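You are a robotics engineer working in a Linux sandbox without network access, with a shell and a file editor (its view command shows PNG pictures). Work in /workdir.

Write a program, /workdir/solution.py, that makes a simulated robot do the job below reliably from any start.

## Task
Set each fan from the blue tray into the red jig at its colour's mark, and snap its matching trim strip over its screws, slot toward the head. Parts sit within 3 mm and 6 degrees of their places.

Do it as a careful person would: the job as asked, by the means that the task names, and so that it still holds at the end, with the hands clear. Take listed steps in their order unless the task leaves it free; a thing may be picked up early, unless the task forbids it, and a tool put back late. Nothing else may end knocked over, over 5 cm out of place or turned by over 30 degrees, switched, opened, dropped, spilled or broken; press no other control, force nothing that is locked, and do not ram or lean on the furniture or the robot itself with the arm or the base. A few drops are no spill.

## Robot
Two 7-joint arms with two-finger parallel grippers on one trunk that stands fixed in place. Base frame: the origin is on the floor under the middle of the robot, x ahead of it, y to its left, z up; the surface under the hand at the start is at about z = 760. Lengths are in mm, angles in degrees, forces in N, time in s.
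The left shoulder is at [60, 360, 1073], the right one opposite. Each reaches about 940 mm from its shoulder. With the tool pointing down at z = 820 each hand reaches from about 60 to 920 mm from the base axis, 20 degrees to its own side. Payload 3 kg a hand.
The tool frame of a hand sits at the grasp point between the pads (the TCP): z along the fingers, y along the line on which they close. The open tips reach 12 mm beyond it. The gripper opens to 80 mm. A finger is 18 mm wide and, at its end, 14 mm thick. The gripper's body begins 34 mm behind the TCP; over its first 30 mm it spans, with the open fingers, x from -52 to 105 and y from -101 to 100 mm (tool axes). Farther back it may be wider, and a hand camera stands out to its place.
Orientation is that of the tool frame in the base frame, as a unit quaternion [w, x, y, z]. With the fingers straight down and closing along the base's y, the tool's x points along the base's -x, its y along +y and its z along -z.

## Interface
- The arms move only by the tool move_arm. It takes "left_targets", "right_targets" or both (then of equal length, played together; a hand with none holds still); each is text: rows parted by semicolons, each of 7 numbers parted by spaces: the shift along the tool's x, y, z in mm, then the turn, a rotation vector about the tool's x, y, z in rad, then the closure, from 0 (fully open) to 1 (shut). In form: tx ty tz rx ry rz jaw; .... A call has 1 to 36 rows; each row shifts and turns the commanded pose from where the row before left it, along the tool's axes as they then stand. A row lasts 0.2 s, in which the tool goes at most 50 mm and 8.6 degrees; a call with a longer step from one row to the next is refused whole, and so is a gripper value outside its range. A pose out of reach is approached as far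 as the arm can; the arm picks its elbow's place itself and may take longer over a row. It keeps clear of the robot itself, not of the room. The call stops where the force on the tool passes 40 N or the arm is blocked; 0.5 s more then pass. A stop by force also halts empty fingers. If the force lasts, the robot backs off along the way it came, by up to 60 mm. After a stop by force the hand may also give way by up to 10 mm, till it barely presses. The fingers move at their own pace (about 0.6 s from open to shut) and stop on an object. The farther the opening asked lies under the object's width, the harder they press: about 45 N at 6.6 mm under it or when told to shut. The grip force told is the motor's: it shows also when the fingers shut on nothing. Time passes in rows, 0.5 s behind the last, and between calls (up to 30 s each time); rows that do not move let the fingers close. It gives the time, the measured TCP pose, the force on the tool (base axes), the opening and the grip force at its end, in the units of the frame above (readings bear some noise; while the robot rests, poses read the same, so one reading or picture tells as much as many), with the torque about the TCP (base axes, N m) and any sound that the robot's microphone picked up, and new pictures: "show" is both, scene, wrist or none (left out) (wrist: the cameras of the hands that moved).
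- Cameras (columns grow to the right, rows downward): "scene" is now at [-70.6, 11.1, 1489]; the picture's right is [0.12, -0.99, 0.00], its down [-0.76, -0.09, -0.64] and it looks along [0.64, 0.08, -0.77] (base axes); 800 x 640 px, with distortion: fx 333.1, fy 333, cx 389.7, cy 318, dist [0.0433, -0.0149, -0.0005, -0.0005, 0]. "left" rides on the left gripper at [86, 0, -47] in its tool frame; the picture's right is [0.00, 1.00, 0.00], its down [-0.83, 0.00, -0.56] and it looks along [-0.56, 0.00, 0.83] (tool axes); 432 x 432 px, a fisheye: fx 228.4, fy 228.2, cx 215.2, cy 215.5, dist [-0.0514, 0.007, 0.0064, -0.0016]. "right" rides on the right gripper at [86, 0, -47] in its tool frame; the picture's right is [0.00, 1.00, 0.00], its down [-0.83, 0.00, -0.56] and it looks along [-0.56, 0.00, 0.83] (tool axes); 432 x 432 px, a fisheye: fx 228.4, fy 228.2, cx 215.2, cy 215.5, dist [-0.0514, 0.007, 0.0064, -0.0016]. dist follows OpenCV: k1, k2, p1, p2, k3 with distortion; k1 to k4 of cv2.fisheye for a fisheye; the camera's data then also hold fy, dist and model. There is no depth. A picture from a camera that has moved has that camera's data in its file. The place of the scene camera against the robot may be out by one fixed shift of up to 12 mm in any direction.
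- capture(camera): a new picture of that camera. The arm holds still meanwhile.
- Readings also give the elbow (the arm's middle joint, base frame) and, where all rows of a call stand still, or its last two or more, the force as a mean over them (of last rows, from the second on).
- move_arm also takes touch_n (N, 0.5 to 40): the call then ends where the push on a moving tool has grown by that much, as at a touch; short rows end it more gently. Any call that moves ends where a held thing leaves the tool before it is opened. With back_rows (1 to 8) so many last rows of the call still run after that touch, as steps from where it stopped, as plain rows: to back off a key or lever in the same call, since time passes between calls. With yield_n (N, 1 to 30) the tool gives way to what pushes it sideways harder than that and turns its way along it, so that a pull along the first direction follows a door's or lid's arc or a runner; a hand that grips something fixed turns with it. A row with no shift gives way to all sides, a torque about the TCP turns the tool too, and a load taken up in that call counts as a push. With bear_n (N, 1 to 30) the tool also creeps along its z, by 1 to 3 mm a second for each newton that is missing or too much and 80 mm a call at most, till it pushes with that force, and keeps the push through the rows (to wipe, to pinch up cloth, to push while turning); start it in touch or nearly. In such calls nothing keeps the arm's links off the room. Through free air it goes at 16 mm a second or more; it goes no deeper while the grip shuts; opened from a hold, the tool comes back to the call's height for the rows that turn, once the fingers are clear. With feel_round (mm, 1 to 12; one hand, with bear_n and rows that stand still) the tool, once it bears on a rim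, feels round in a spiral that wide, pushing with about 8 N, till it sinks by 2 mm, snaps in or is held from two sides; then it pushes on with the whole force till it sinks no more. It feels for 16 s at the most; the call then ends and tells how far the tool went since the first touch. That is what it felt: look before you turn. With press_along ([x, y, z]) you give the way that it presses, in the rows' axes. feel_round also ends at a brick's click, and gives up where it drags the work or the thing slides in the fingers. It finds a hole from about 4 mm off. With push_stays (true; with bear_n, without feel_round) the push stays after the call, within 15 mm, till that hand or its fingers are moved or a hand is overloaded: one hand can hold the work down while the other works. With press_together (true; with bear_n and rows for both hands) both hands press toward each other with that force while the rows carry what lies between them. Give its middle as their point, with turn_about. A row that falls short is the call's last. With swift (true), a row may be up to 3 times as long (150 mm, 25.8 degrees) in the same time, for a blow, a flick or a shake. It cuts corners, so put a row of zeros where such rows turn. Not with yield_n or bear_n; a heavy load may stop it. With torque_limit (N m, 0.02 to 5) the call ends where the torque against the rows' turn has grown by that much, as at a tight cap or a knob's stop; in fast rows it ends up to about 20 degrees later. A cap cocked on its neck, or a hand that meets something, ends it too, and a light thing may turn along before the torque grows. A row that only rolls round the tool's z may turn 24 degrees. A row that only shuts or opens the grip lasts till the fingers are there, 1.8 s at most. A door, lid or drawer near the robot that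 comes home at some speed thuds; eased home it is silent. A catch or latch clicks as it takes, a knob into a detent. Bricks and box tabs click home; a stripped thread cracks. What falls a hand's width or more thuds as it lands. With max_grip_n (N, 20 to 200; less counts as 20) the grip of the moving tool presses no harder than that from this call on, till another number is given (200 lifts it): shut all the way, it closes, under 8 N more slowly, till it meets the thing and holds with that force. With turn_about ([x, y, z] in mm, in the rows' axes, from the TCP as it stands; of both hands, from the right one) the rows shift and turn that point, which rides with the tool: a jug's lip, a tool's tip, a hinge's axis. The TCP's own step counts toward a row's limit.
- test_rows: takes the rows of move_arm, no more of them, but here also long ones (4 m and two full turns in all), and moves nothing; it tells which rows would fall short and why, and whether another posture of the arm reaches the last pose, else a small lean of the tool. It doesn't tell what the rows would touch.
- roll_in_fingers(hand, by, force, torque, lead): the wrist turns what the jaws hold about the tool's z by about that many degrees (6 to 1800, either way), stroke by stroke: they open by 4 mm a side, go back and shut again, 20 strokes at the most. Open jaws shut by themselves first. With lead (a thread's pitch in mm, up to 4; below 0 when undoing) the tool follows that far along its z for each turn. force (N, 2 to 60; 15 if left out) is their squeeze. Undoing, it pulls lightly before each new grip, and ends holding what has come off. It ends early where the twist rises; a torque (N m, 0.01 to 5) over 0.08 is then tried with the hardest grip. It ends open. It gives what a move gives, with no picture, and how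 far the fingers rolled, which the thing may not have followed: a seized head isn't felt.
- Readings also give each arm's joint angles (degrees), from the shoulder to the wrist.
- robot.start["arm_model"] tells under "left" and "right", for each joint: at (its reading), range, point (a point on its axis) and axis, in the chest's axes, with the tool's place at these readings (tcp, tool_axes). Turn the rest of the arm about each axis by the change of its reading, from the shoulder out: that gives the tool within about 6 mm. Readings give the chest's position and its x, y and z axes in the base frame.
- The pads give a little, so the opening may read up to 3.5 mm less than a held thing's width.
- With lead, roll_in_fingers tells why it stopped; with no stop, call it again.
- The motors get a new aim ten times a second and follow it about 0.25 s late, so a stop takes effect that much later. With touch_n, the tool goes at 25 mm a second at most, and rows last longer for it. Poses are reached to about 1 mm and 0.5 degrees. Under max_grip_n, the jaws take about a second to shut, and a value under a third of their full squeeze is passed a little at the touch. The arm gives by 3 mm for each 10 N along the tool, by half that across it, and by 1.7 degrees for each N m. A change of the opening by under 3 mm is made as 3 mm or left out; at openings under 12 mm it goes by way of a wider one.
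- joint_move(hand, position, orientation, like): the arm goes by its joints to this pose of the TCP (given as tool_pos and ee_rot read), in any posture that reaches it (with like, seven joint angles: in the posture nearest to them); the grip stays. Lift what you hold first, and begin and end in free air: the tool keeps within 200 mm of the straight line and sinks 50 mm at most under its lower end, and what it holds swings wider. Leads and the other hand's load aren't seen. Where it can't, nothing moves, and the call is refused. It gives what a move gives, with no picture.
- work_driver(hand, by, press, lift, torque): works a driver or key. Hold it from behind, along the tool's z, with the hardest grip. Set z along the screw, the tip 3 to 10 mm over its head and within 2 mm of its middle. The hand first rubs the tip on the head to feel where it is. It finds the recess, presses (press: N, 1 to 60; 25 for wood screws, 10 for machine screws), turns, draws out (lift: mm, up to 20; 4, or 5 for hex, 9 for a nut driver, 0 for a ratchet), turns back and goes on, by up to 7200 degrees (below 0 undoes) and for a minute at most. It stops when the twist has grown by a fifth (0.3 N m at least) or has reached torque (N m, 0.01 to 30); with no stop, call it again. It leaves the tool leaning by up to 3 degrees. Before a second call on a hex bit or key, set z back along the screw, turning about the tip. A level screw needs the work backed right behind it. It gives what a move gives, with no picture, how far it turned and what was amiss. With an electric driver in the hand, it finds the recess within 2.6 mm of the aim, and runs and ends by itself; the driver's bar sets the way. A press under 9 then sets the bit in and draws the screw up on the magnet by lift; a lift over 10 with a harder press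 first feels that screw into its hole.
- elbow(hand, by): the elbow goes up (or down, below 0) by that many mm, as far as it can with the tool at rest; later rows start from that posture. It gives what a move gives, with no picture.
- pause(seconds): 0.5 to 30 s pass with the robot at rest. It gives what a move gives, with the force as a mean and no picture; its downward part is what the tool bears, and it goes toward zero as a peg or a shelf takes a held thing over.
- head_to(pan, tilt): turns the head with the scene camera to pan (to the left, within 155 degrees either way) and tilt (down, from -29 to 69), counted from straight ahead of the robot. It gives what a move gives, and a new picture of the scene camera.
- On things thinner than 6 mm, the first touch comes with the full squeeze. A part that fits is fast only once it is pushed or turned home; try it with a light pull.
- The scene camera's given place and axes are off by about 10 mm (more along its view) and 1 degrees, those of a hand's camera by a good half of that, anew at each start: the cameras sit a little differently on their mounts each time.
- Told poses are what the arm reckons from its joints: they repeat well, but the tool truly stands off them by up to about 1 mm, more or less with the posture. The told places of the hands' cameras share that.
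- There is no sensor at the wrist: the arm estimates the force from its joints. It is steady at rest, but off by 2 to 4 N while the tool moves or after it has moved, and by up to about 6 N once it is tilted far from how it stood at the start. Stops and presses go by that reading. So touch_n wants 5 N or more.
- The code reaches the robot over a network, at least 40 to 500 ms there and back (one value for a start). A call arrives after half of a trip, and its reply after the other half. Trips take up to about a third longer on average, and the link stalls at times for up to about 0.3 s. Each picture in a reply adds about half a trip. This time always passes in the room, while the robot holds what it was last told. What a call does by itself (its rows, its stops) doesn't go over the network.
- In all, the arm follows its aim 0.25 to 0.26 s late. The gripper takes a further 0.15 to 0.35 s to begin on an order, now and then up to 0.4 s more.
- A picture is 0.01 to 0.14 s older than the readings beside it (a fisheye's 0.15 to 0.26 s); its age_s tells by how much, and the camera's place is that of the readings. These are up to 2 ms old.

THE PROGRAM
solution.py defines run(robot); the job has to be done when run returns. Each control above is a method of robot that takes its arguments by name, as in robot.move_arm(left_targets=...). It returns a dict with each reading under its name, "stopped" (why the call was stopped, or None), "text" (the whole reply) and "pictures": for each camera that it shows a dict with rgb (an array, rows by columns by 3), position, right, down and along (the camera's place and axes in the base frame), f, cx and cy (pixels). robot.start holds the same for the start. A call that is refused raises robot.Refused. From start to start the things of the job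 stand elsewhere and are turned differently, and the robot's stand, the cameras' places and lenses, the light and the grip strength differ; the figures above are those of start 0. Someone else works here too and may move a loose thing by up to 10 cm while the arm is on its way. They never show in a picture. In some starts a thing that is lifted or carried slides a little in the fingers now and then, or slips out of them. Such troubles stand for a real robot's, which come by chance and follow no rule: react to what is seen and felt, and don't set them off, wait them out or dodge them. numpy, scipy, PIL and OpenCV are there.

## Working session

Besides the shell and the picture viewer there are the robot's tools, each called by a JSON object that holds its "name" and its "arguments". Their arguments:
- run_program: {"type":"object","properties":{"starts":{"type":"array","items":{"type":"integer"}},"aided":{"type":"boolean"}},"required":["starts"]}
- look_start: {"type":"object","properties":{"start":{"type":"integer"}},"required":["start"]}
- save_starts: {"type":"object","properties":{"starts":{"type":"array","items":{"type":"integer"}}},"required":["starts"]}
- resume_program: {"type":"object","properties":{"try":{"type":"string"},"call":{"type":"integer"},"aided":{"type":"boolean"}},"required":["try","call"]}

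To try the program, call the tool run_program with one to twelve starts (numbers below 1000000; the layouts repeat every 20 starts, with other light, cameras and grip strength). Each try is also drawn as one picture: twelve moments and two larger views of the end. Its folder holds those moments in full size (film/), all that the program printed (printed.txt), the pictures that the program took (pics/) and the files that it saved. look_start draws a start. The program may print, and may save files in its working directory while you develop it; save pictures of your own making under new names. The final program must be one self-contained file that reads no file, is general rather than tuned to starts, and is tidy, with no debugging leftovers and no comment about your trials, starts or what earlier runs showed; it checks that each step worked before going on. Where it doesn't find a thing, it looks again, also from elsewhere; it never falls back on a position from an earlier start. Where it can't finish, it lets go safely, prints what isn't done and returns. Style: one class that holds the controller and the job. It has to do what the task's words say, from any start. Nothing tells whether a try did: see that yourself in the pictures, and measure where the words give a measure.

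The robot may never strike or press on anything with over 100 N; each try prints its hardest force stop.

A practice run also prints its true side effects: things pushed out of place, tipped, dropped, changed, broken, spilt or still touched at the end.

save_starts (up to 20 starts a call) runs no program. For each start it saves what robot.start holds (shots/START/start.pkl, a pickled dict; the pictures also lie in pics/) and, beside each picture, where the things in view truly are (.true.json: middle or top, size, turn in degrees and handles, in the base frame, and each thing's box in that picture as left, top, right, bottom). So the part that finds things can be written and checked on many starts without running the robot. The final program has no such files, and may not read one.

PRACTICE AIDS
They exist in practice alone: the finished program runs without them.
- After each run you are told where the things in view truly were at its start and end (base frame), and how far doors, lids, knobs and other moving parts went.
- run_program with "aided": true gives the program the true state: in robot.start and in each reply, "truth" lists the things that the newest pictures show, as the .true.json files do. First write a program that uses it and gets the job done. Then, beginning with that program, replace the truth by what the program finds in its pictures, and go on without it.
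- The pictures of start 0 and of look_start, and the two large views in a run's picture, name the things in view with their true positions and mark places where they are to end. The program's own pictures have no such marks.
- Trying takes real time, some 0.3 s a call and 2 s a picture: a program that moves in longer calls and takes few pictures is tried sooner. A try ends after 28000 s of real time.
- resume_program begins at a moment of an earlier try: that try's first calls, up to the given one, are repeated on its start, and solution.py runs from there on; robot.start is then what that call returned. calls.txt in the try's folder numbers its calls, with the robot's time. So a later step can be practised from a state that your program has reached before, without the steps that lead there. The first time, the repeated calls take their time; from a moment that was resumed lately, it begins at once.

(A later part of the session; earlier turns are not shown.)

View /workdir/view/scenes0.png

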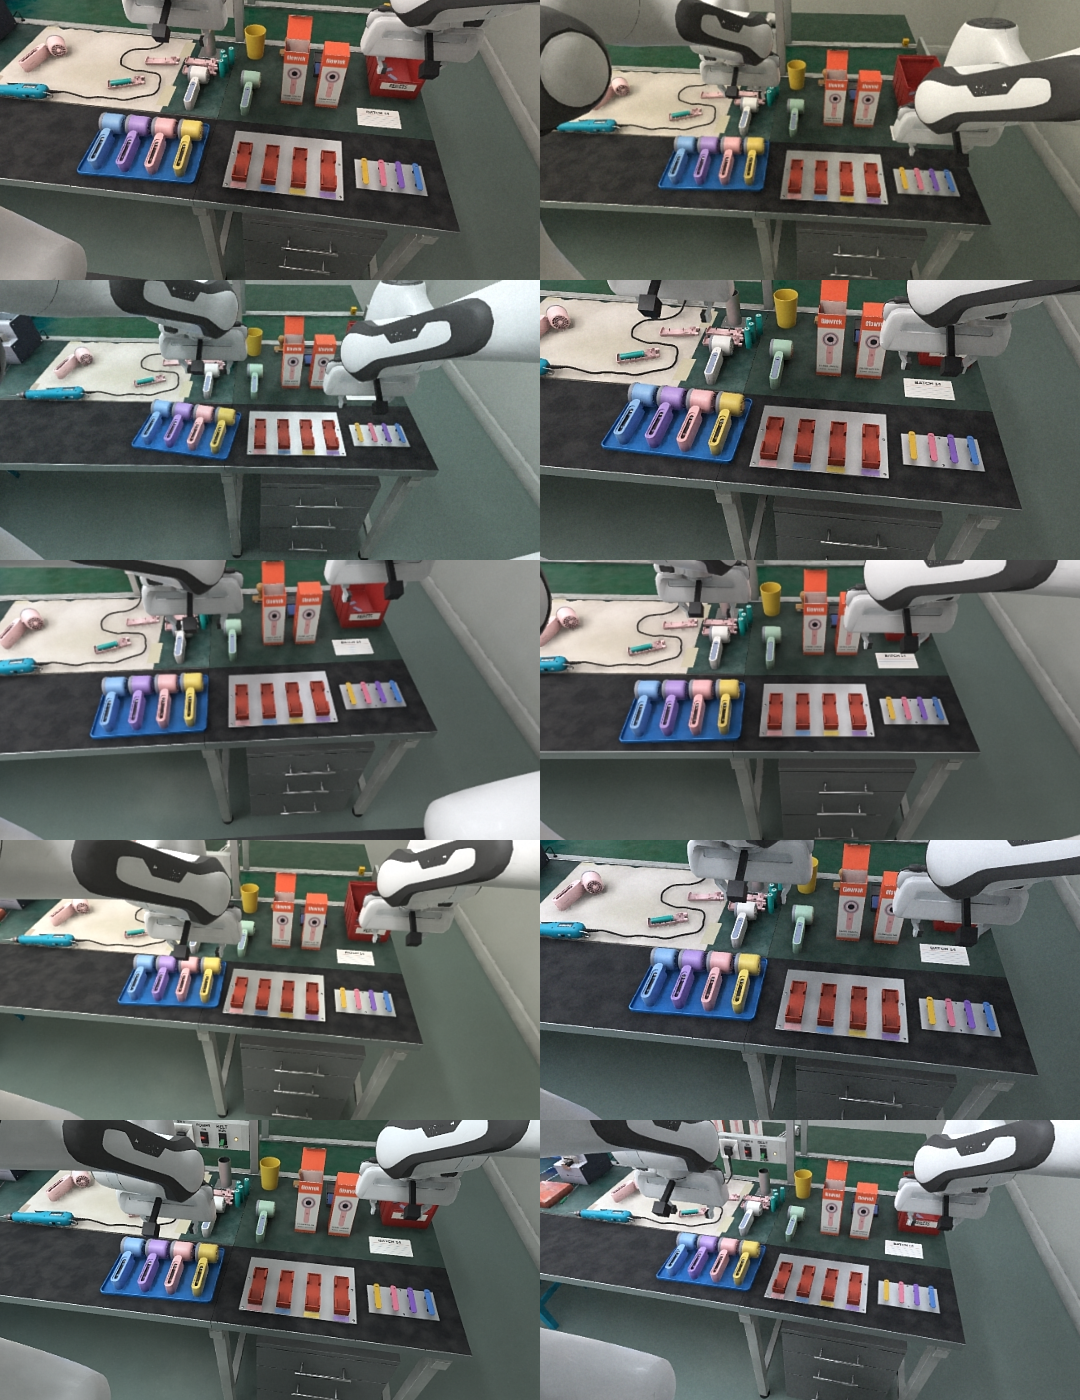

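View /workdir/view/s0.png

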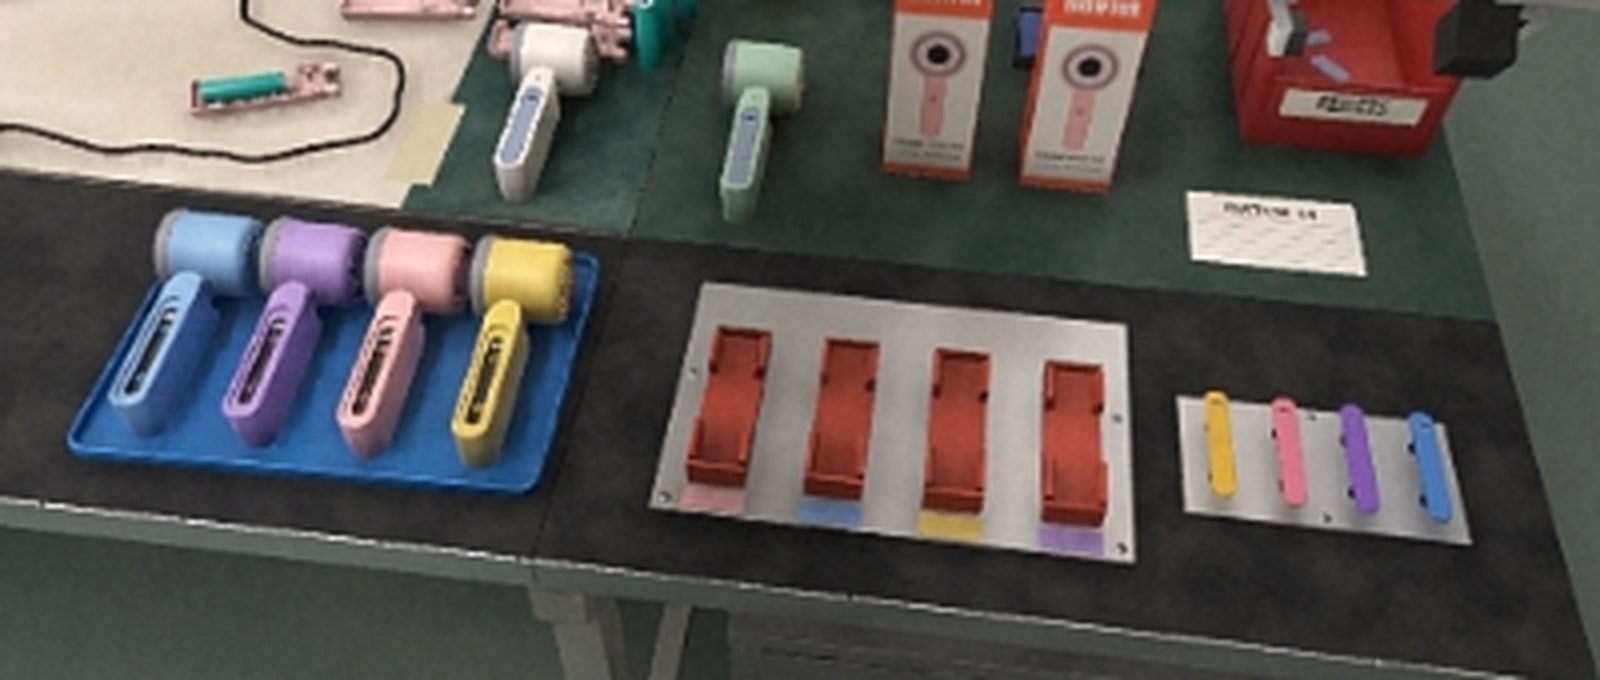

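View /workdir/view/scenes1.png

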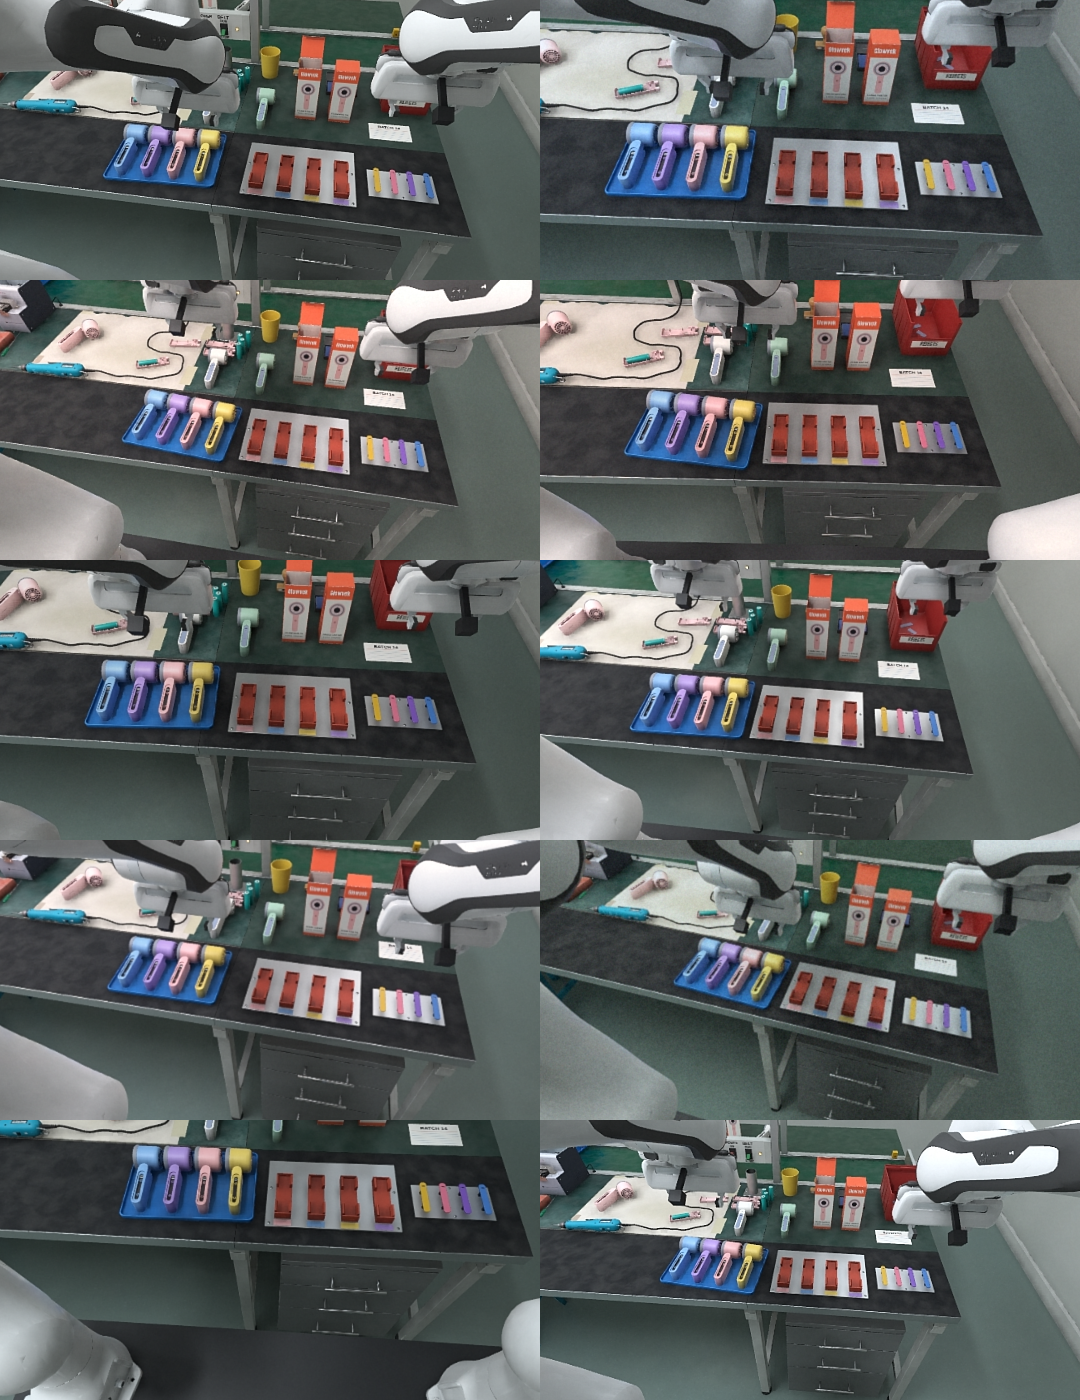

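{"name": "look_start", "arguments": {"start": 13}}

```text
time_s: 0.0
left_tool_pos: [510.2, 125.3, 1037.1]
left_ee_rot: [0.0, 0.0, 1.0, 0.0]
left_contact_force: [0.0, 0.0, 0.0]
left_wrist_torque: [0.0, 0.0, 0.0]
left_gripper_width: 80.0
left_grip_force: 0.1
left_joint angles: [22.8, -4.6, 4.7, 129.3, 0.4, 55.3, 27.2]
left_elbow: [110.0, 331.9, 1395.1]
right_tool_pos: [549.2, -280.3, 1075.2]
right_ee_rot: [0.0, 0.0, 1.0, 0.0]
right_contact_force: [0.0, 0.0, 0.0]
right_wrist_torque: [0.0, 0.0, 0.0]
right_gripper_width: 80.0
right_grip_force: 0.1
right_joint angles: [4.4, -8.9, 4.7, 128.2, 0.9, 60.8, 8.6]
right_elbow: [90.9, -351.1, 1398.0]
chest position: [-0.1, -0.0, 1072.9]
chest axes: [[1.0, -0.0002, 0.0], [0.0002, 1.0, 0.0], [0.0, 0.0, 1.0]]
head pan, tilt: [1.3, 53.4]
pictures: runs/002_start13/pics/000_scene.png, runs/002_start13/pics/000_right.png, runs/002_start13/pics/000_left.png
```

```bash
cd /workdir; mkdir -p dev; cat > dev/base.py <<'EOF'
import numpy as np, pickle, time
from scipy.spatial.transform import Rotation as Rot

DOWN = np.array([[-1.,0,0],[0,1,0],[0,0,-1]])
def down(yaw=0., pitch=0., roll=0.):
    return (Rot.from_euler('z',yaw,degrees=True)*Rot.from_euler('y',pitch,degrees=True)*Rot.from_euler('x',roll,degrees=True)).as_matrix()@DOWN

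class Dev:
    def __init__(s, robot):
        s.r=robot; s.last=robot.start; s.jaw={'left':0.,'right':0.}; s.log=[]
        for h in s.jaw:
            s.jaw[h]=0. if s.last[h+'_gripper_width']>78 else 1-s.last[h+'_gripper_width']/80
    def pose(s,h):
        q=s.last[h+'_ee_rot']
        return np.array(s.last[h+'_tool_pos'],float), Rot.from_quat([q[1],q[2],q[3],q[0]]).as_matrix()
    def rows(s,h,p,R,step=40,jaw=None,n=None):
        p0,R0=s.pose(h)
        rv=Rot.from_matrix(R0.T@R).as_rotvec()
        n=n or int(max(1,np.ceil(np.linalg.norm(p-p0)/step),np.ceil(np.degrees(np.linalg.norm(rv))/8)))
        if jaw is not None: s.jaw[h]=jaw
        out=[];Rc=R0
        for i in range(n):
            d=Rc.T@((p-p0)/n)
            out.append([*d,*(rv/n),s.jaw[h]])
            Rc=Rc@Rot.from_rotvec(rv/n).as_matrix()
        return out
    def txt(s,rows): return '; '.join(' '.join(f'{v:.5f}' for v in r) for r in rows)
    def go(s,h,p,R=None,step=40,jaw=None,hold=0,**kw):
        p=np.array(p,float)
        if R is None: R=s.pose(h)[1]
        rows=s.rows(h,p,R,step,jaw)+[[0,0,0,0,0,0,s.jaw[h]]]*hold
        s.last=s.r.move_arm(**{h+'_targets':s.txt(rows)},**kw)
        s.rep(h,p,R)
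        return s.last
    def rep(s,h,p=None,R=None):
        l=s.last
        e=''
        if p is not None:
            pp,RR=s.pose(h); e=f'err {np.round(pp-p,1)} {np.degrees(Rot.from_matrix(RR@R.T).as_rotvec()).round(2)}'
        print(f"t={l['time_s']} {h} {l[h+'_tool_pos']} F={l[h+'_contact_force']} T={l[h+'_wrist_torque']} w={l[h+'_gripper_width']} g={l[h+'_grip_force']} stop={l['stopped']} {e}")
        extra=[x for x in l['text'].split('\n') if x.split(':')[0] not in s.r.start]
        if extra: print('    ',extra)
    def snap(s,h,tag=''):
        r=s.r.capture(camera=h)
        pic=r['pictures'][h]
        rec=dict(tag=tag,pic=pic,hand=h,reply={k:v for k,v in r.items() if k!='pictures'})
        s.log.append(rec)
        return pic
    def save(s,name='log.pkl'):
        pickle.dump(s.log,open(name,'wb'))
EOF
cat > dev/explore1.py <<'EOF'
def run(robot):
    d=Dev(robot)
    print(robot.start.keys())
    # right hand over strips
    for p,R in [((520,-275,900),down(0)),((500,-275,850),down(0)),((560,-275,880),down(0,30)),((540,-231,830),down(0,20)),((495,-275,850),down(-60)),((495,-300,840),down(60)),
                ((520,-50,900),down(0)),((500,-60,850),down(0)),((570,-20,880),down(0,30)),((545,-65,840),down(0,25)),((495,-60,850),down(-60)),((495,-60,850),down(60))]:
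        d.go('right',p,R,hold=1); d.snap('right')
    print(d.last['text'])
    d.go('right',(500,-300,1000),down(0))
    for p,R in [((520,380,920),down(0)),((480,310,880),down(0)),((570,380,920),down(0,30)),((520,273,860),down(0,25)),((480,273,880),down(60)),((480,273,880),down(-60)),
                ((520,60,900),down(0)),((500,100,850),down(0)),((570,20,880),down(0,30))]:
        d.go('left',p,R,hold=1); d.snap('left')
    d.save()
EOF
cat dev/base.py dev/explore1.py > solution.py
```

```text
(no output)
```

{"name": "run_program", "arguments": {"starts": [0], "aided": true}}

```text
start 0: the program ran to its end; ended at 63 s after 43 calls; force stops 0; side effects: none; picture: runs/003_start0/film.png
truly, at the start (base frame, mm): pink tray fan middle [502.0, 347.0, 789.0], turned 1.0 degrees; blue tray fan middle [499.0, 495.0, 789.0], turned 1.0 degrees; yellow tray fan middle [504.0, 273.0, 789.0], turned 1.0 degrees; purple tray fan middle [500.0, 421.0, 789.0], turned 1.0 degrees; pink trim strip middle [495.0, -253.0, 777.0], turned 0.0 degrees; blue trim strip middle [495.0, -341.0, 777.0], turned 0.0 degrees; yellow trim strip middle [495.0, -209.0, 777.0], turned 0.0 degrees; purple trim strip middle [495.0, -297.0, 777.0], turned 0.0 degrees; carton flap middle [777.0, -110.0, 950.0], turned to -0.0 degrees (shut 0.0, open 150.0); trim strip middle [715.0, 315.0, 801.0], turned 0.0 degrees; trim strip middle [715.0, 140.0, 801.0], turned 0.0 degrees; fan carton middle [780.0, -110.0, 855.0], turned -90.0 degrees; finished hand fan middle [726.0, 315.0, 783.0], turned 0.0 degrees; fan tray middle [502.0, 384.0, 767.0], turned -89.0 degrees; finished hand fan middle [726.0, 140.0, 783.0], turned 0.0 degrees; batch card middle [720.0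, -270.0, 760.0], turned -90.0 degrees
truly, at the end (base frame, mm): pink tray fan middle [502.0, 347.0, 789.0], turned 1.0 degrees; blue tray fan middle [499.0, 495.0, 789.0], turned 1.0 degrees; yellow tray fan middle [504.0, 273.0, 789.0], turned 1.0 degrees; purple tray fan middle [500.0, 421.0, 789.0], turned 1.0 degrees; pink trim strip middle [495.0, -253.0, 777.0], turned 0.0 degrees; blue trim strip middle [495.0, -341.0, 777.0], turned 0.0 degrees; yellow trim strip middle [495.0, -209.0, 777.0], turned 0.0 degrees; purple trim strip middle [495.0, -297.0, 777.0], turned 0.0 degrees; trim strip middle [715.0, 140.0, 801.0], turned 0.0 degrees; fan carton middle [780.0, 0.0, 855.0], turned -90.0 degrees; finished hand fan middle [726.0, 140.0, 783.0], turned 0.0 degrees; fan carton middle [780.0, -110.0, 855.0], turned -90.0 degrees; carton flap middle [777.0, -110.0, 950.0], turned to -0.0 degrees (shut 0.0, open 150.0); fan impeller middle [815.0, 133.0, 788.0], turned to 0.0 degrees (shut 0.0, open 360.0); fan head middle [814.0, 140.0, 788.0], turned to 0.0 degrees (shut 0.0, open 80.0); batch card middle [720.0, -270.0, 760.0], turned -90.0 degrees
truly, parts that move: carton flap turns from 0 (shut) to 150 (open) degrees: -0 at the start, -0 to -0 on the way, -0 at the end; carton flap turns from 0 (shut) to 150 (open) degrees: -0 at the start, -0 to -0 on the way, -0 at the end; carton flap turns from 0 (shut) to 150 (open) degrees: 125 at the start, 125 to 125 on the way, 125 at the end; fan head turns from 0 (shut) to 80 (open) degrees: 0 at the start, 0 to 0 on the way, 0 at the end; fan impeller turns from 0 (shut) to 360 (open) degrees: 0 at the start, 0 to 0 on the way, 0 at the end; fan button slides from 0 (shut) to 1 (open) mm: -0 at the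 start, -0 to -0 on the way, -0 at the end
ist_torque: [0.0, 0.17, -0.07]
right_gripper_width: 80.0
right_grip_force: 0.1
right_joint angles: [15.9, 19.1, 17.9, 131.6, -11.9, 30.7, -17.1]
right_elbow: [224.2, -287.1, 1345.8]
right joints allow a turn about the tool's z of: [180.0, -220.0]
chest position: [0.0, -0.0, 1073.0]
chest axes: [[1.0, 0.0, 0.0], [0.0, 1.0, 0.0], [0.0, 0.0, 1.0]]
head pan, tilt: [6.8, 50.2]
t=37.6 right [500.3, -299.1, 999.6] F=[1.0, 1.4, -0.4] T=[-0.13, 0.1, -0.08] w=80.0 g=0.1 stop=None err [ 0.3  0.9 -0.4] [-0.11  0.23  0.  ]
     ["right joints allow a turn about the tool's z of: [120.0, -220.0]"]
t=39.8 left [520.5, 379.9, 920.6] F=[-1.5, 1.7, -0.9] T=[-0.17, -0.22, -0.21] w=80.0 g=0.1 stop=None err [ 0.5 -0.1  0.6] [ 0.    0.   -0.11]
     ["left joints allow a turn about the tool's z of: [200.0, -120.0]"]
t=42.0 left [479.7, 309.4, 879.3] F=[0.3, 2.2, -0.4] T=[-0.28, 0.04, -0.04] w=80.0 g=0.2 stop=None err [-0.3 -0.6 -0.7] [ 0.11  0.11 -0.11]
     ["left joints allow a turn about the tool's z of: [210.0, -110.0]"]
t=44.4 left [569.1, 381.4, 920.3] F=[-0.2, 2.1, -0.6] T=[-0.19, 0.01, 0.19] w=80.0 g=0.1 stop=None err [-0.9  1.4  0.3] [-0.02 -0.09  0.36]
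     ["left joints allow a turn about the tool's z of: [250.0, -130.0]"]
t=46.7 left [520.2, 272.4, 859.9] F=[-0.5, 1.3, -0.3] T=[-0.21, 0.19, 0.28] w=80.0 g=0.1 stop=None err [ 0.2 -0.6 -0.1] [ 0.11 -0.04 -0.02]
     ["left joints allow a turn about the tool's z of: [260.0, -120.0]"]
t=50.0 left [480.2, 273.6, 879.9] F=[-1.5, 1.6, -0.7] T=[-0.35, -0.1, -0.35] w=80.0 g=0.0 stop=None err [ 0.2  0.6 -0.1] [-0.44 -0.39 -0.25]
     ["left joints allow a turn about the tool's z of: [280.0, -40.0]"]
t=54.6 left [480.1, 273.6, 879.6] F=[0.2, 1.4, -0.3] T=[-0.17, 0.03, 0.05] w=80.0 g=0.1 stop=None err [ 0.1  0.6 -0.4] [0.11 0.2  0.25]
     ["left joints allow a turn about the tool's z of: [160.0, -160.0]"]
t=57.8 left [519.7, 59.8, 900.1] F=[-1.2, 1.9, 0.0] T=[-0.32, 0.1, -0.14] w=80.0 g=0.0 stop=None err [-0.3 -0.2  0.1] [ 0.34  0.23 -0.23]
     ["left joints allow a turn about the tool's z of: [280.0, -90.0]"]
t=59.8 left [500.3, 99.8, 849.8] F=[-0.5, 1.0, -1.1] T=[-0.2, -0.09, -0.11] w=80.0 g=0.2 stop=None err [ 0.3 -0.2 -0.2] [-0.23  0.    0.34]
     ["left joints allow a turn about the tool's z of: [280.0, -130.0]"]
t=62.2 left [569.6, 19.1, 880.2] F=[0.7, 0.9, -1.2] T=[-0.11, 0.25, 0.02] w=80.0 g=0.0 stop=None err [-0.4 -0.9  0.2] [ 0.24 -0.45 -0.42]
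     ["left joints allow a turn about the tool's z of: [270.0, -100.0]"]
```

```bash
cd /workdir; ls runs/003_start0 runs/003_start0/pics | head -100; head -40 runs/003_start0/printed.txt; cat runs/003_start0/calls.txt | head -8 | cut -c1-300; python3 -c "
import pickle, numpy as np
from PIL import Image
L=pickle.load(open('runs/003_start0/log.pkl','rb'))
ims=[l['pic']['rgb'] for l in L]
print(L[0]['reply'].keys())
Image.fromarray(np.vstack([np.hstack(ims[0:3]),np.hstack(ims[3:6])])).save('view/e1a.png')
Image.fromarray(np.vstack([np.hstack(ims[6:9]),np.hstack(ims[9:12])])).save('view/e1b.png')
Image.fromarray(np.vstack([np.hstack(ims[12:15]),np.hstack(ims[15:18]),np.hstack(ims[18:21])])).save('view/e1c.png')
"
```

```text
runs/003_start0:
calls.txt
film
film.png
log.pkl
pics
printed.txt
solution.py

runs/003_start0/pics:
000_left.json
000_left.png
000_right.json
000_right.png
000_scene.json
000_scene.png
002_right.json
002_right.png
004_right.json
004_right.png
007_right.json
007_right.png
009_right.json
009_right.png
012_right.json
012_right.png
014_right.json
014_right.png
017_right.json
017_right.png
019_right.json
019_right.png
022_right.json
022_right.png
024_right.json
024_right.png
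027_right.json
027_right.png
029_right.json
029_right.png
034_left.json
034_left.png
036_left.json
036_left.png
038_left.json
038_left.png
041_left.json
041_left.png
043_left.json
043_left.png
046_left.json
046_left.png
048_left.json
048_left.png
051_left.json
051_left.png
053_left.json
053_left.png
dict_keys(['stopped', 'text', 'time_s', 'left_tool_pos', 'left_ee_rot', 'left_contact_force', 'left_wrist_torque', 'left_gripper_width', 'left_grip_force', 'left_joint angles', 'left_elbow', 'right_tool_pos', 'right_ee_rot', 'right_contact_force', 'right_wrist_torque', 'right_gripper_width', 'right_grip_force', 'right_joint angles', 'right_elbow', 'chest position', 'chest axes', 'head pan, tilt', 'truth', 'pictures', 'arm_model'])
t=1.9 right [519.9, -275.7, 899.9] F=[-0.3, 0.8, -1.3] T=[-0.07, -0.01, 0.05] w=80.0 g=0.1 stop=None err [-0.1 -0.7 -0.1] [0.   0.11 0.  ]
     ["right joints allow a turn about the tool's z of: [110.0, -220.0]"]
t=3.9 right [500.2, -274.2, 849.9] F=[0.4, 1.3, 0.3] T=[0.04, 0.09, 0.03] w=80.0 g=0.1 stop=None err [ 0.2  0.8 -0.1] [0.   0.11 0.  ]
     ["right joints allow a turn about the tool's z of: [110.0, -230.0]"]
t=6.2 right [559.6, -275.5, 879.9] F=[-1.4, -0.2, -0.1] T=[-0.03, -0.14, 0.14] w=80.0 g=0.2 stop=None err [-0.4 -0.5 -0.1] [-0.27 -0.2   0.31]
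     ["right joints allow a turn about the tool's z of: [120.0, -250.0]"]
t=8.2 right [540.4, -231.0, 830.7] F=[0.7, 1.0, -1.5] T=[-0.11, 0.05, 0.19] w=80.0 g=0.0 stop=None err [0.4 0.  0.7] [ 0.3  -0.19 -0.29]
     ["right joints allow a turn about the tool's z of: [140.0, -260.0]"]
t=11.3 right [494.9, -273.9, 850.2] F=[-0.2, 1.2, -0.7] T=[-0.07, 0.03, -0.07] w=80.0 g=0.0 stop=None err [-0.1  1.1  0.2] [ 0.1  -0.06 -0.16]
     ["right joints allow a turn about the tool's z of: [50.0, -290.0]"]
t=16.1 right [495.4, -300.1, 840.9] F=[-0.9, 1.2, -0.7] T=[-0.15, 0.01, 0.0] w=80.0 g=0.0 stop=None err [ 0.4 -0.1  0.9] [-0.11  0.2   0.1 ]
     ["right joints allow a turn about the tool's z of: [180.0, -200.0]"]
t=19.3 right [519.6, -49.5, 899.0] F=[-1.8, 1.9, -1.8] T=[-0.15, -0.17, 0.04] w=80.0 g=0.0 stop=None err [-0.4  0.5 -1. ] [-0.23 -0.11  0.  ]
     ["right joints allow a turn about the tool's z of: [90.0, -280.0]"]
t=21.3 right [500.1, -60.8, 850.2] F=[-2.1, 1.6, -0.9] T=[-0.13, -0.21, 0.02] w=80.0 g=0.1 stop=None err [ 0.1 -0.8  0.2] [0.34 0.   0.11]
     ["right joints allow a turn about the tool's z of: [120.0, -280.0]"]
t=23.7 right [569.7, -20.0, 880.0] F=[-0.1, -1.2, -1.2] T=[0.13, 0.04, 0.06] w=80.0 g=0.1 stop=None err [-0.3  0.   0. ] [-0.3   0.27  0.2 ]
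     ["right joints allow a turn about the tool's z of: [100.0, -270.0]"]
t=25.7 right [544.9, -65.0, 840.4] F=[-0.6, 0.3, -0.1] T=[0.12, 0.12, 0.02] w=80.0 g=0.2 stop=None err [-0.1  0.   0.4] [ 0.04 -0.29 -0.36]
     ["right joints allow a turn about the tool's z of: [100.0, -270.0]"]
t=29.1 right [495.3, -59.6, 849.5] F=[-0.8, -1.4, -0.4] T=[0.17, -0.08, -0.04] w=80.0 g=0.1 stop=None err [ 0.3  0.4 -0.5] [ 0.31  0.08 -0.  ]
     ["right joints allow a turn about the tool's z of: [60.0, -340.0]"]
t=33.9 right [494.9, -59.7, 849.7] F=[1.2, -0.2, -0.9] T=[0.0, 0.17, -0.07] w=80.0 g=0.1 stop=None err [-0.1  0.3 -0.3] [-0.2  -0.11  0.26]
     ["right joints allow a turn about the tool's z of: [180.0, -220.0]"]
time_s: 33.9
left_tool_pos: [558.7, 248.5, 1085.4]
left_ee_rot: [-0.001, 0.001, 1.0, 0.001]
left_contact_force: [-1.2, 1.9, -0.4]
left_wrist_torque: [-0.11, -0.06, -0.06]
left_gripper_width: 80.0
left_grip_force: 0.0
left_joint angles: [5.9, -6.8, 6.5, 124.3, 0.8, 62.6, 11.9]
left_elbow: [103.1, 345.9, 1397.0]
right_tool_pos: [494.9, -59.7, 849.7]
right_ee_rot: [0.0, -0.502, 0.865, -0.002]
right_contact_force: [1.2, -0.2, -0.9]
right_wrist_torque: [0.0, 0.17, -0.07]
right_gripper_width: 80.0
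right_grip_force: 0.1
1 1.9 s move_arm
2 2.2 s capture
3 3.9 s move_arm
4 4.2 s capture
5 6.2 s move_arm
6 6.5 s capture
7 8.2 s move_arm
8 8.5 s capture
dict_keys(['stopped', 'text', 'taken', 'truth'])
```

View /workdir/view/e1a.png

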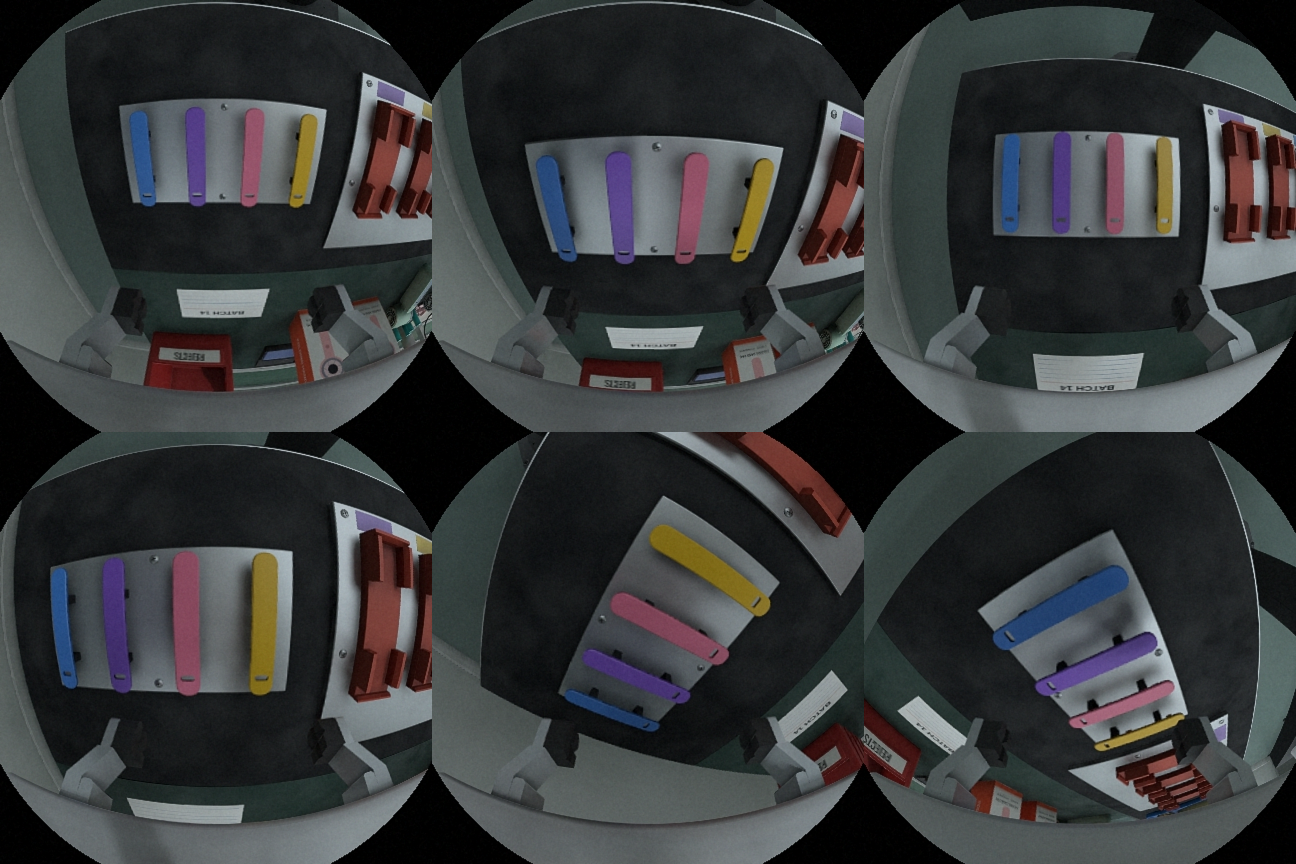

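View /workdir/view/e1b.png

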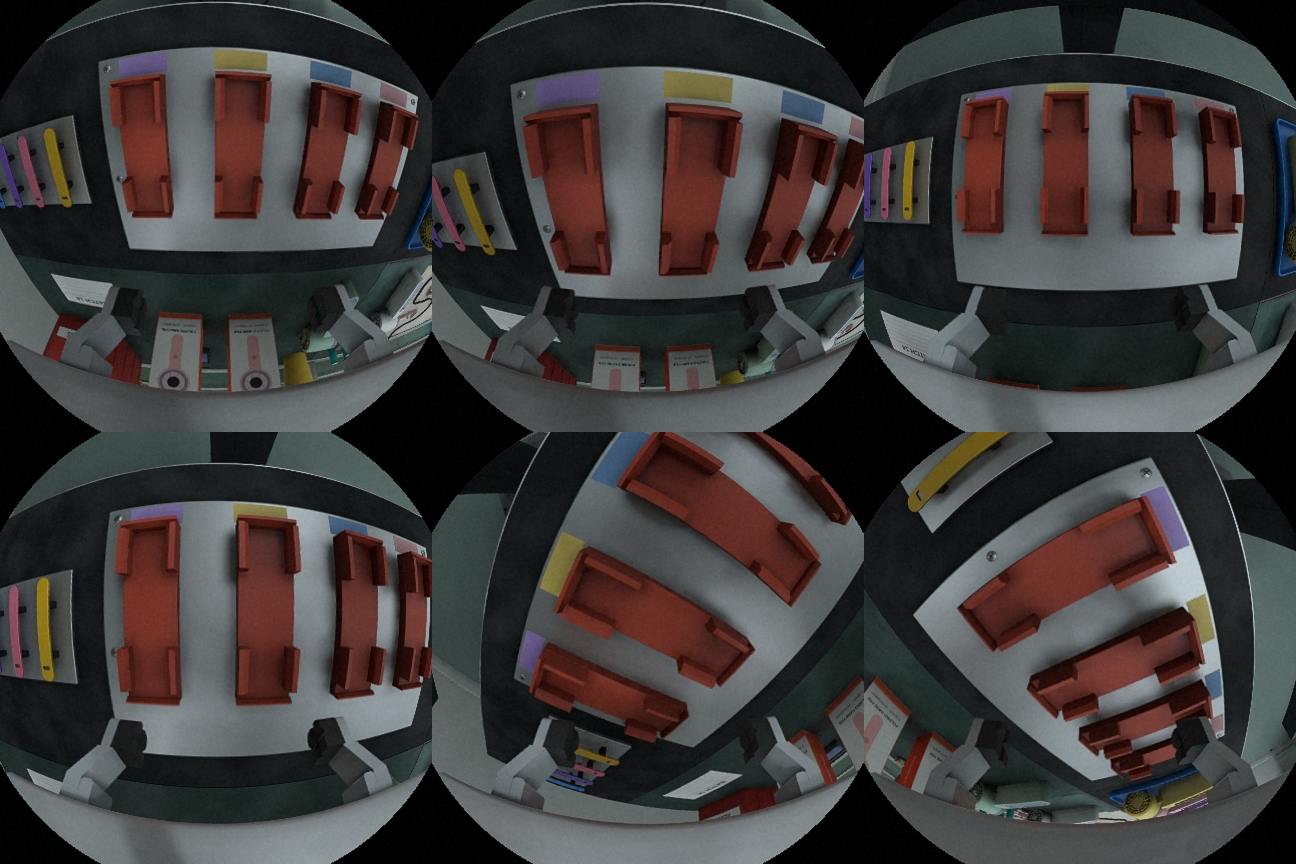

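View /workdir/view/e1c.png

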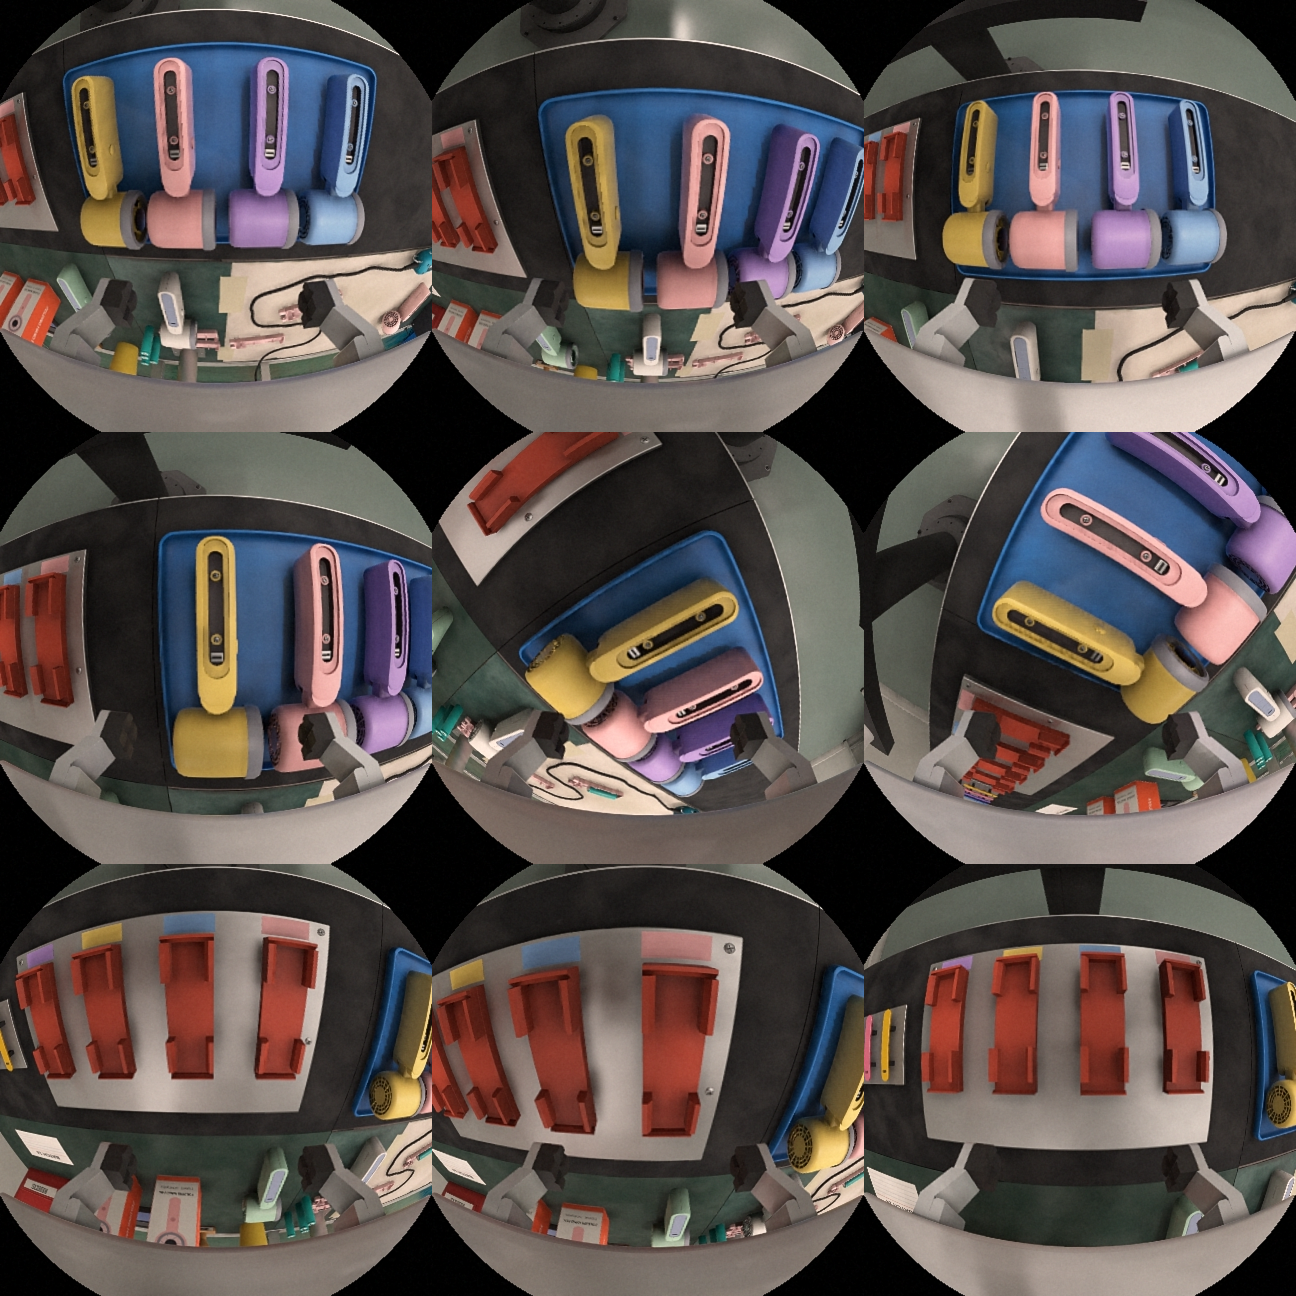

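```bash
cd /workdir; cat > dev/vis.py <<'EOF'
import numpy as np, cv2, pickle
from PIL import Image
def project(pic,P):
    P=np.asarray(P,float)
    d=P-pic['position']
    x=d@pic['right'];y=d@pic['down'];z=d@pic['along']
    k=pic['dist']
    if pic['model']=='fisheye':
        r=np.hypot(x,y);th=np.arctan2(r,z)
        td=th*(1+k[0]*th**2+k[1]*th**4+k[2]*th**6+k[3]*th**8)
        s=td/np.maximum(r,1e-9)
        return np.stack([pic['cx']+pic['f']*x*s,pic['cy']+pic['fy']*y*s],-1)
    x=x/z;y=y/z;r2=x*x+y*y
    s=1+k[0]*r2+k[1]*r2**2+k[4]*r2**3
    return np.stack([pic['cx']+pic['f']*(x*s+2*k[2]*x*y+k[3]*(r2+2*x*x)),pic['cy']+pic['fy']*(y*s+k[2]*(r2+2*y*y)+2*k[3]*x*y)],-1)
def ray(pic,uv):
    uv=np.asarray(uv,float).reshape(-1,1,2)
    K=np.array([[pic['f'],0,pic['cx']],[0,pic['fy'],pic['cy']],[0,0,1]])
    if pic['model']=='fisheye': n=cv2.fisheye.undistortPoints(uv,K,np.array(pic['dist']))
    else: n=cv2.undistortPoints(uv,K,np.array(pic['dist']))
    n=n.reshape(-1,2)
    d=n[:,:1]*pic['right']+n[:,1:]*pic['down']+pic['along']
    return d/np.linalg.norm(d,axis=1,keepdims=True)
def ortho(pic,x0,x1,y0,y1,z,res=0.25):
    # rows: x descending (far at top), cols: y descending (left at left)
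    xs=np.arange(x1,x0,-res);ys=np.arange(y1,y0,-res)
    X,Y=np.meshgrid(xs,ys,indexing='ij')
    uv=project(pic,np.stack([X,Y,np.full_like(X,z)],-1)).astype(np.float32)
    return cv2.remap(pic['rgb'],uv[...,0],uv[...,1],cv2.INTER_CUBIC)
def gain(im,g=0.6):
    return (255*(im/255.)**g).astype(np.uint8)
EOF
python3 -c "
import sys; sys.path.insert(0,'dev')
from vis import *
L=pickle.load(open('runs/003_start0/log.pkl','rb'))
def z(i,x0,y0,x1,y1,s,g=0.7): return cv2.resize(gain(L[i]['pic']['rgb'][y0:y1,x0:x1],g),None,fx=s,fy=s,interpolation=cv2.INTER_CUBIC)
a=z(15,160,90,360,350,4,0.9); b=z(17,110,40,360,300,4,0.9)
Image.fromarray(np.hstack([a,b])).save('view/a.png')
a=z(10,90,0,410,280,3); b=z(11,70,40,390,320,3)
Image.fromarray(np.hstack([a,b])).save('view/b.png')
print(L[0]['reply']['taken'])
print(L[0]['reply']['text'])
for t in L[15]['reply']['truth']: print(t)
"
```

```text
taken
{'name': 'pink tray fan', 'centre': [502.0, 347.0, 789.0], 'size': [174.0, 61.0, 57.0], 'yaw': 1.0, 'tilt': 3, 'foot_top_z': [755.0, 823.0]}
{'name': 'blue tray fan', 'centre': [499.0, 495.0, 789.0], 'size': [174.0, 61.0, 57.0], 'yaw': 1.0, 'tilt': 3, 'foot_top_z': [755.0, 823.0]}
{'name': 'yellow tray fan', 'centre': [504.0, 273.0, 789.0], 'size': [174.0, 61.0, 57.0], 'yaw': 1.0, 'tilt': 3, 'foot_top_z': [755.0, 823.0]}
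{'name': 'purple tray fan', 'centre': [500.0, 421.0, 789.0], 'size': [174.0, 61.0, 57.0], 'yaw': 1.0, 'tilt': 3, 'foot_top_z': [755.0, 823.0]}
{'name': 'pink trim strip', 'centre': [495.0, -253.0, 777.0], 'size': [85.0, 14.0, 7.0], 'yaw': 0.0, 'tilt': 0, 'foot_top_z': [773.0, 780.0]}
{'name': 'blue trim strip', 'centre': [495.0, -341.0, 777.0], 'size': [85.0, 14.0, 7.0], 'yaw': 0.0, 'tilt': 0, 'foot_top_z': [773.0, 780.0]}
{'name': 'yellow trim strip', 'centre': [495.0, -209.0, 777.0], 'size': [85.0, 14.0, 7.0], 'yaw': 0.0, 'tilt': 0, 'foot_top_z': [773.0, 780.0]}
{'name': 'purple trim strip', 'centre': [495.0, -297.0, 777.0], 'size': [85.0, 14.0, 7.0], 'yaw': 0.0, 'tilt': 0, 'foot_top_z': [773.0, 780.0]}
{'name': 'fan tray', 'centre': [502.0, 384.0, 767.0], 'size': [310.0, 210.0, 14.0], 'yaw': -89.0, 'tilt': 0, 'foot_top_z': [760.0, 774.0]}
{'name': 'trim strip', 'centre': [715.0, 315.0, 801.0], 'size': [85.0, 14.0, 2.0], 'yaw': 0.0, 'tilt': 3, 'foot_top_z': [798.0, 805.0]}
{'name': 'finished hand fan', 'centre': [726.0, 315.0, 783.0], 'size': [113.0, 24.0, 40.0], 'yaw': 0.0, 'tilt': 3, 'foot_top_z': [760.0, 806.0]}
{'name': 'trim strip', 'centre': [715.0, 140.0, 801.0], 'size': [85.0, 14.0, 2.0], 'yaw': 0.0, 'tilt': 3, 'foot_top_z': [798.0, 805.0]}
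{'name': 'finished hand fan', 'centre': [726.0, 140.0, 783.0], 'size': [113.0, 24.0, 40.0], 'yaw': 0.0, 'tilt': 3, 'foot_top_z': [760.0, 806.0]}
{'name': 'fan head', 'centre': [814.0, 315.0, 788.0], 'handles': [[815.0, 315.0, 788.0]], 'moves': 'turns', 'axis': [0.06, 0.0, -1.0], 'pivot': [774.0, 315.0, 786.0], 'now': 0.0, 'shut_open': [0.0, 80.0]}
{'name': 'fan impeller', 'centre': [815.0, 308.0, 788.0], 'moves': 'turns', 'axis': [0.0, 1.0, 0.0], 'pivot': [815.0, 315.0, 788.0], 'now': 0.0, 'shut_open': [0.0, 360.0]}
{'name': 'batch card', 'centre': [720.0, -270.0, 760.0], 'size': [127.0, 76.0, 0.0], 'yaw': -90.0, 'tilt': 0, 'foot_top_z': [760.0, 760.0]}
```

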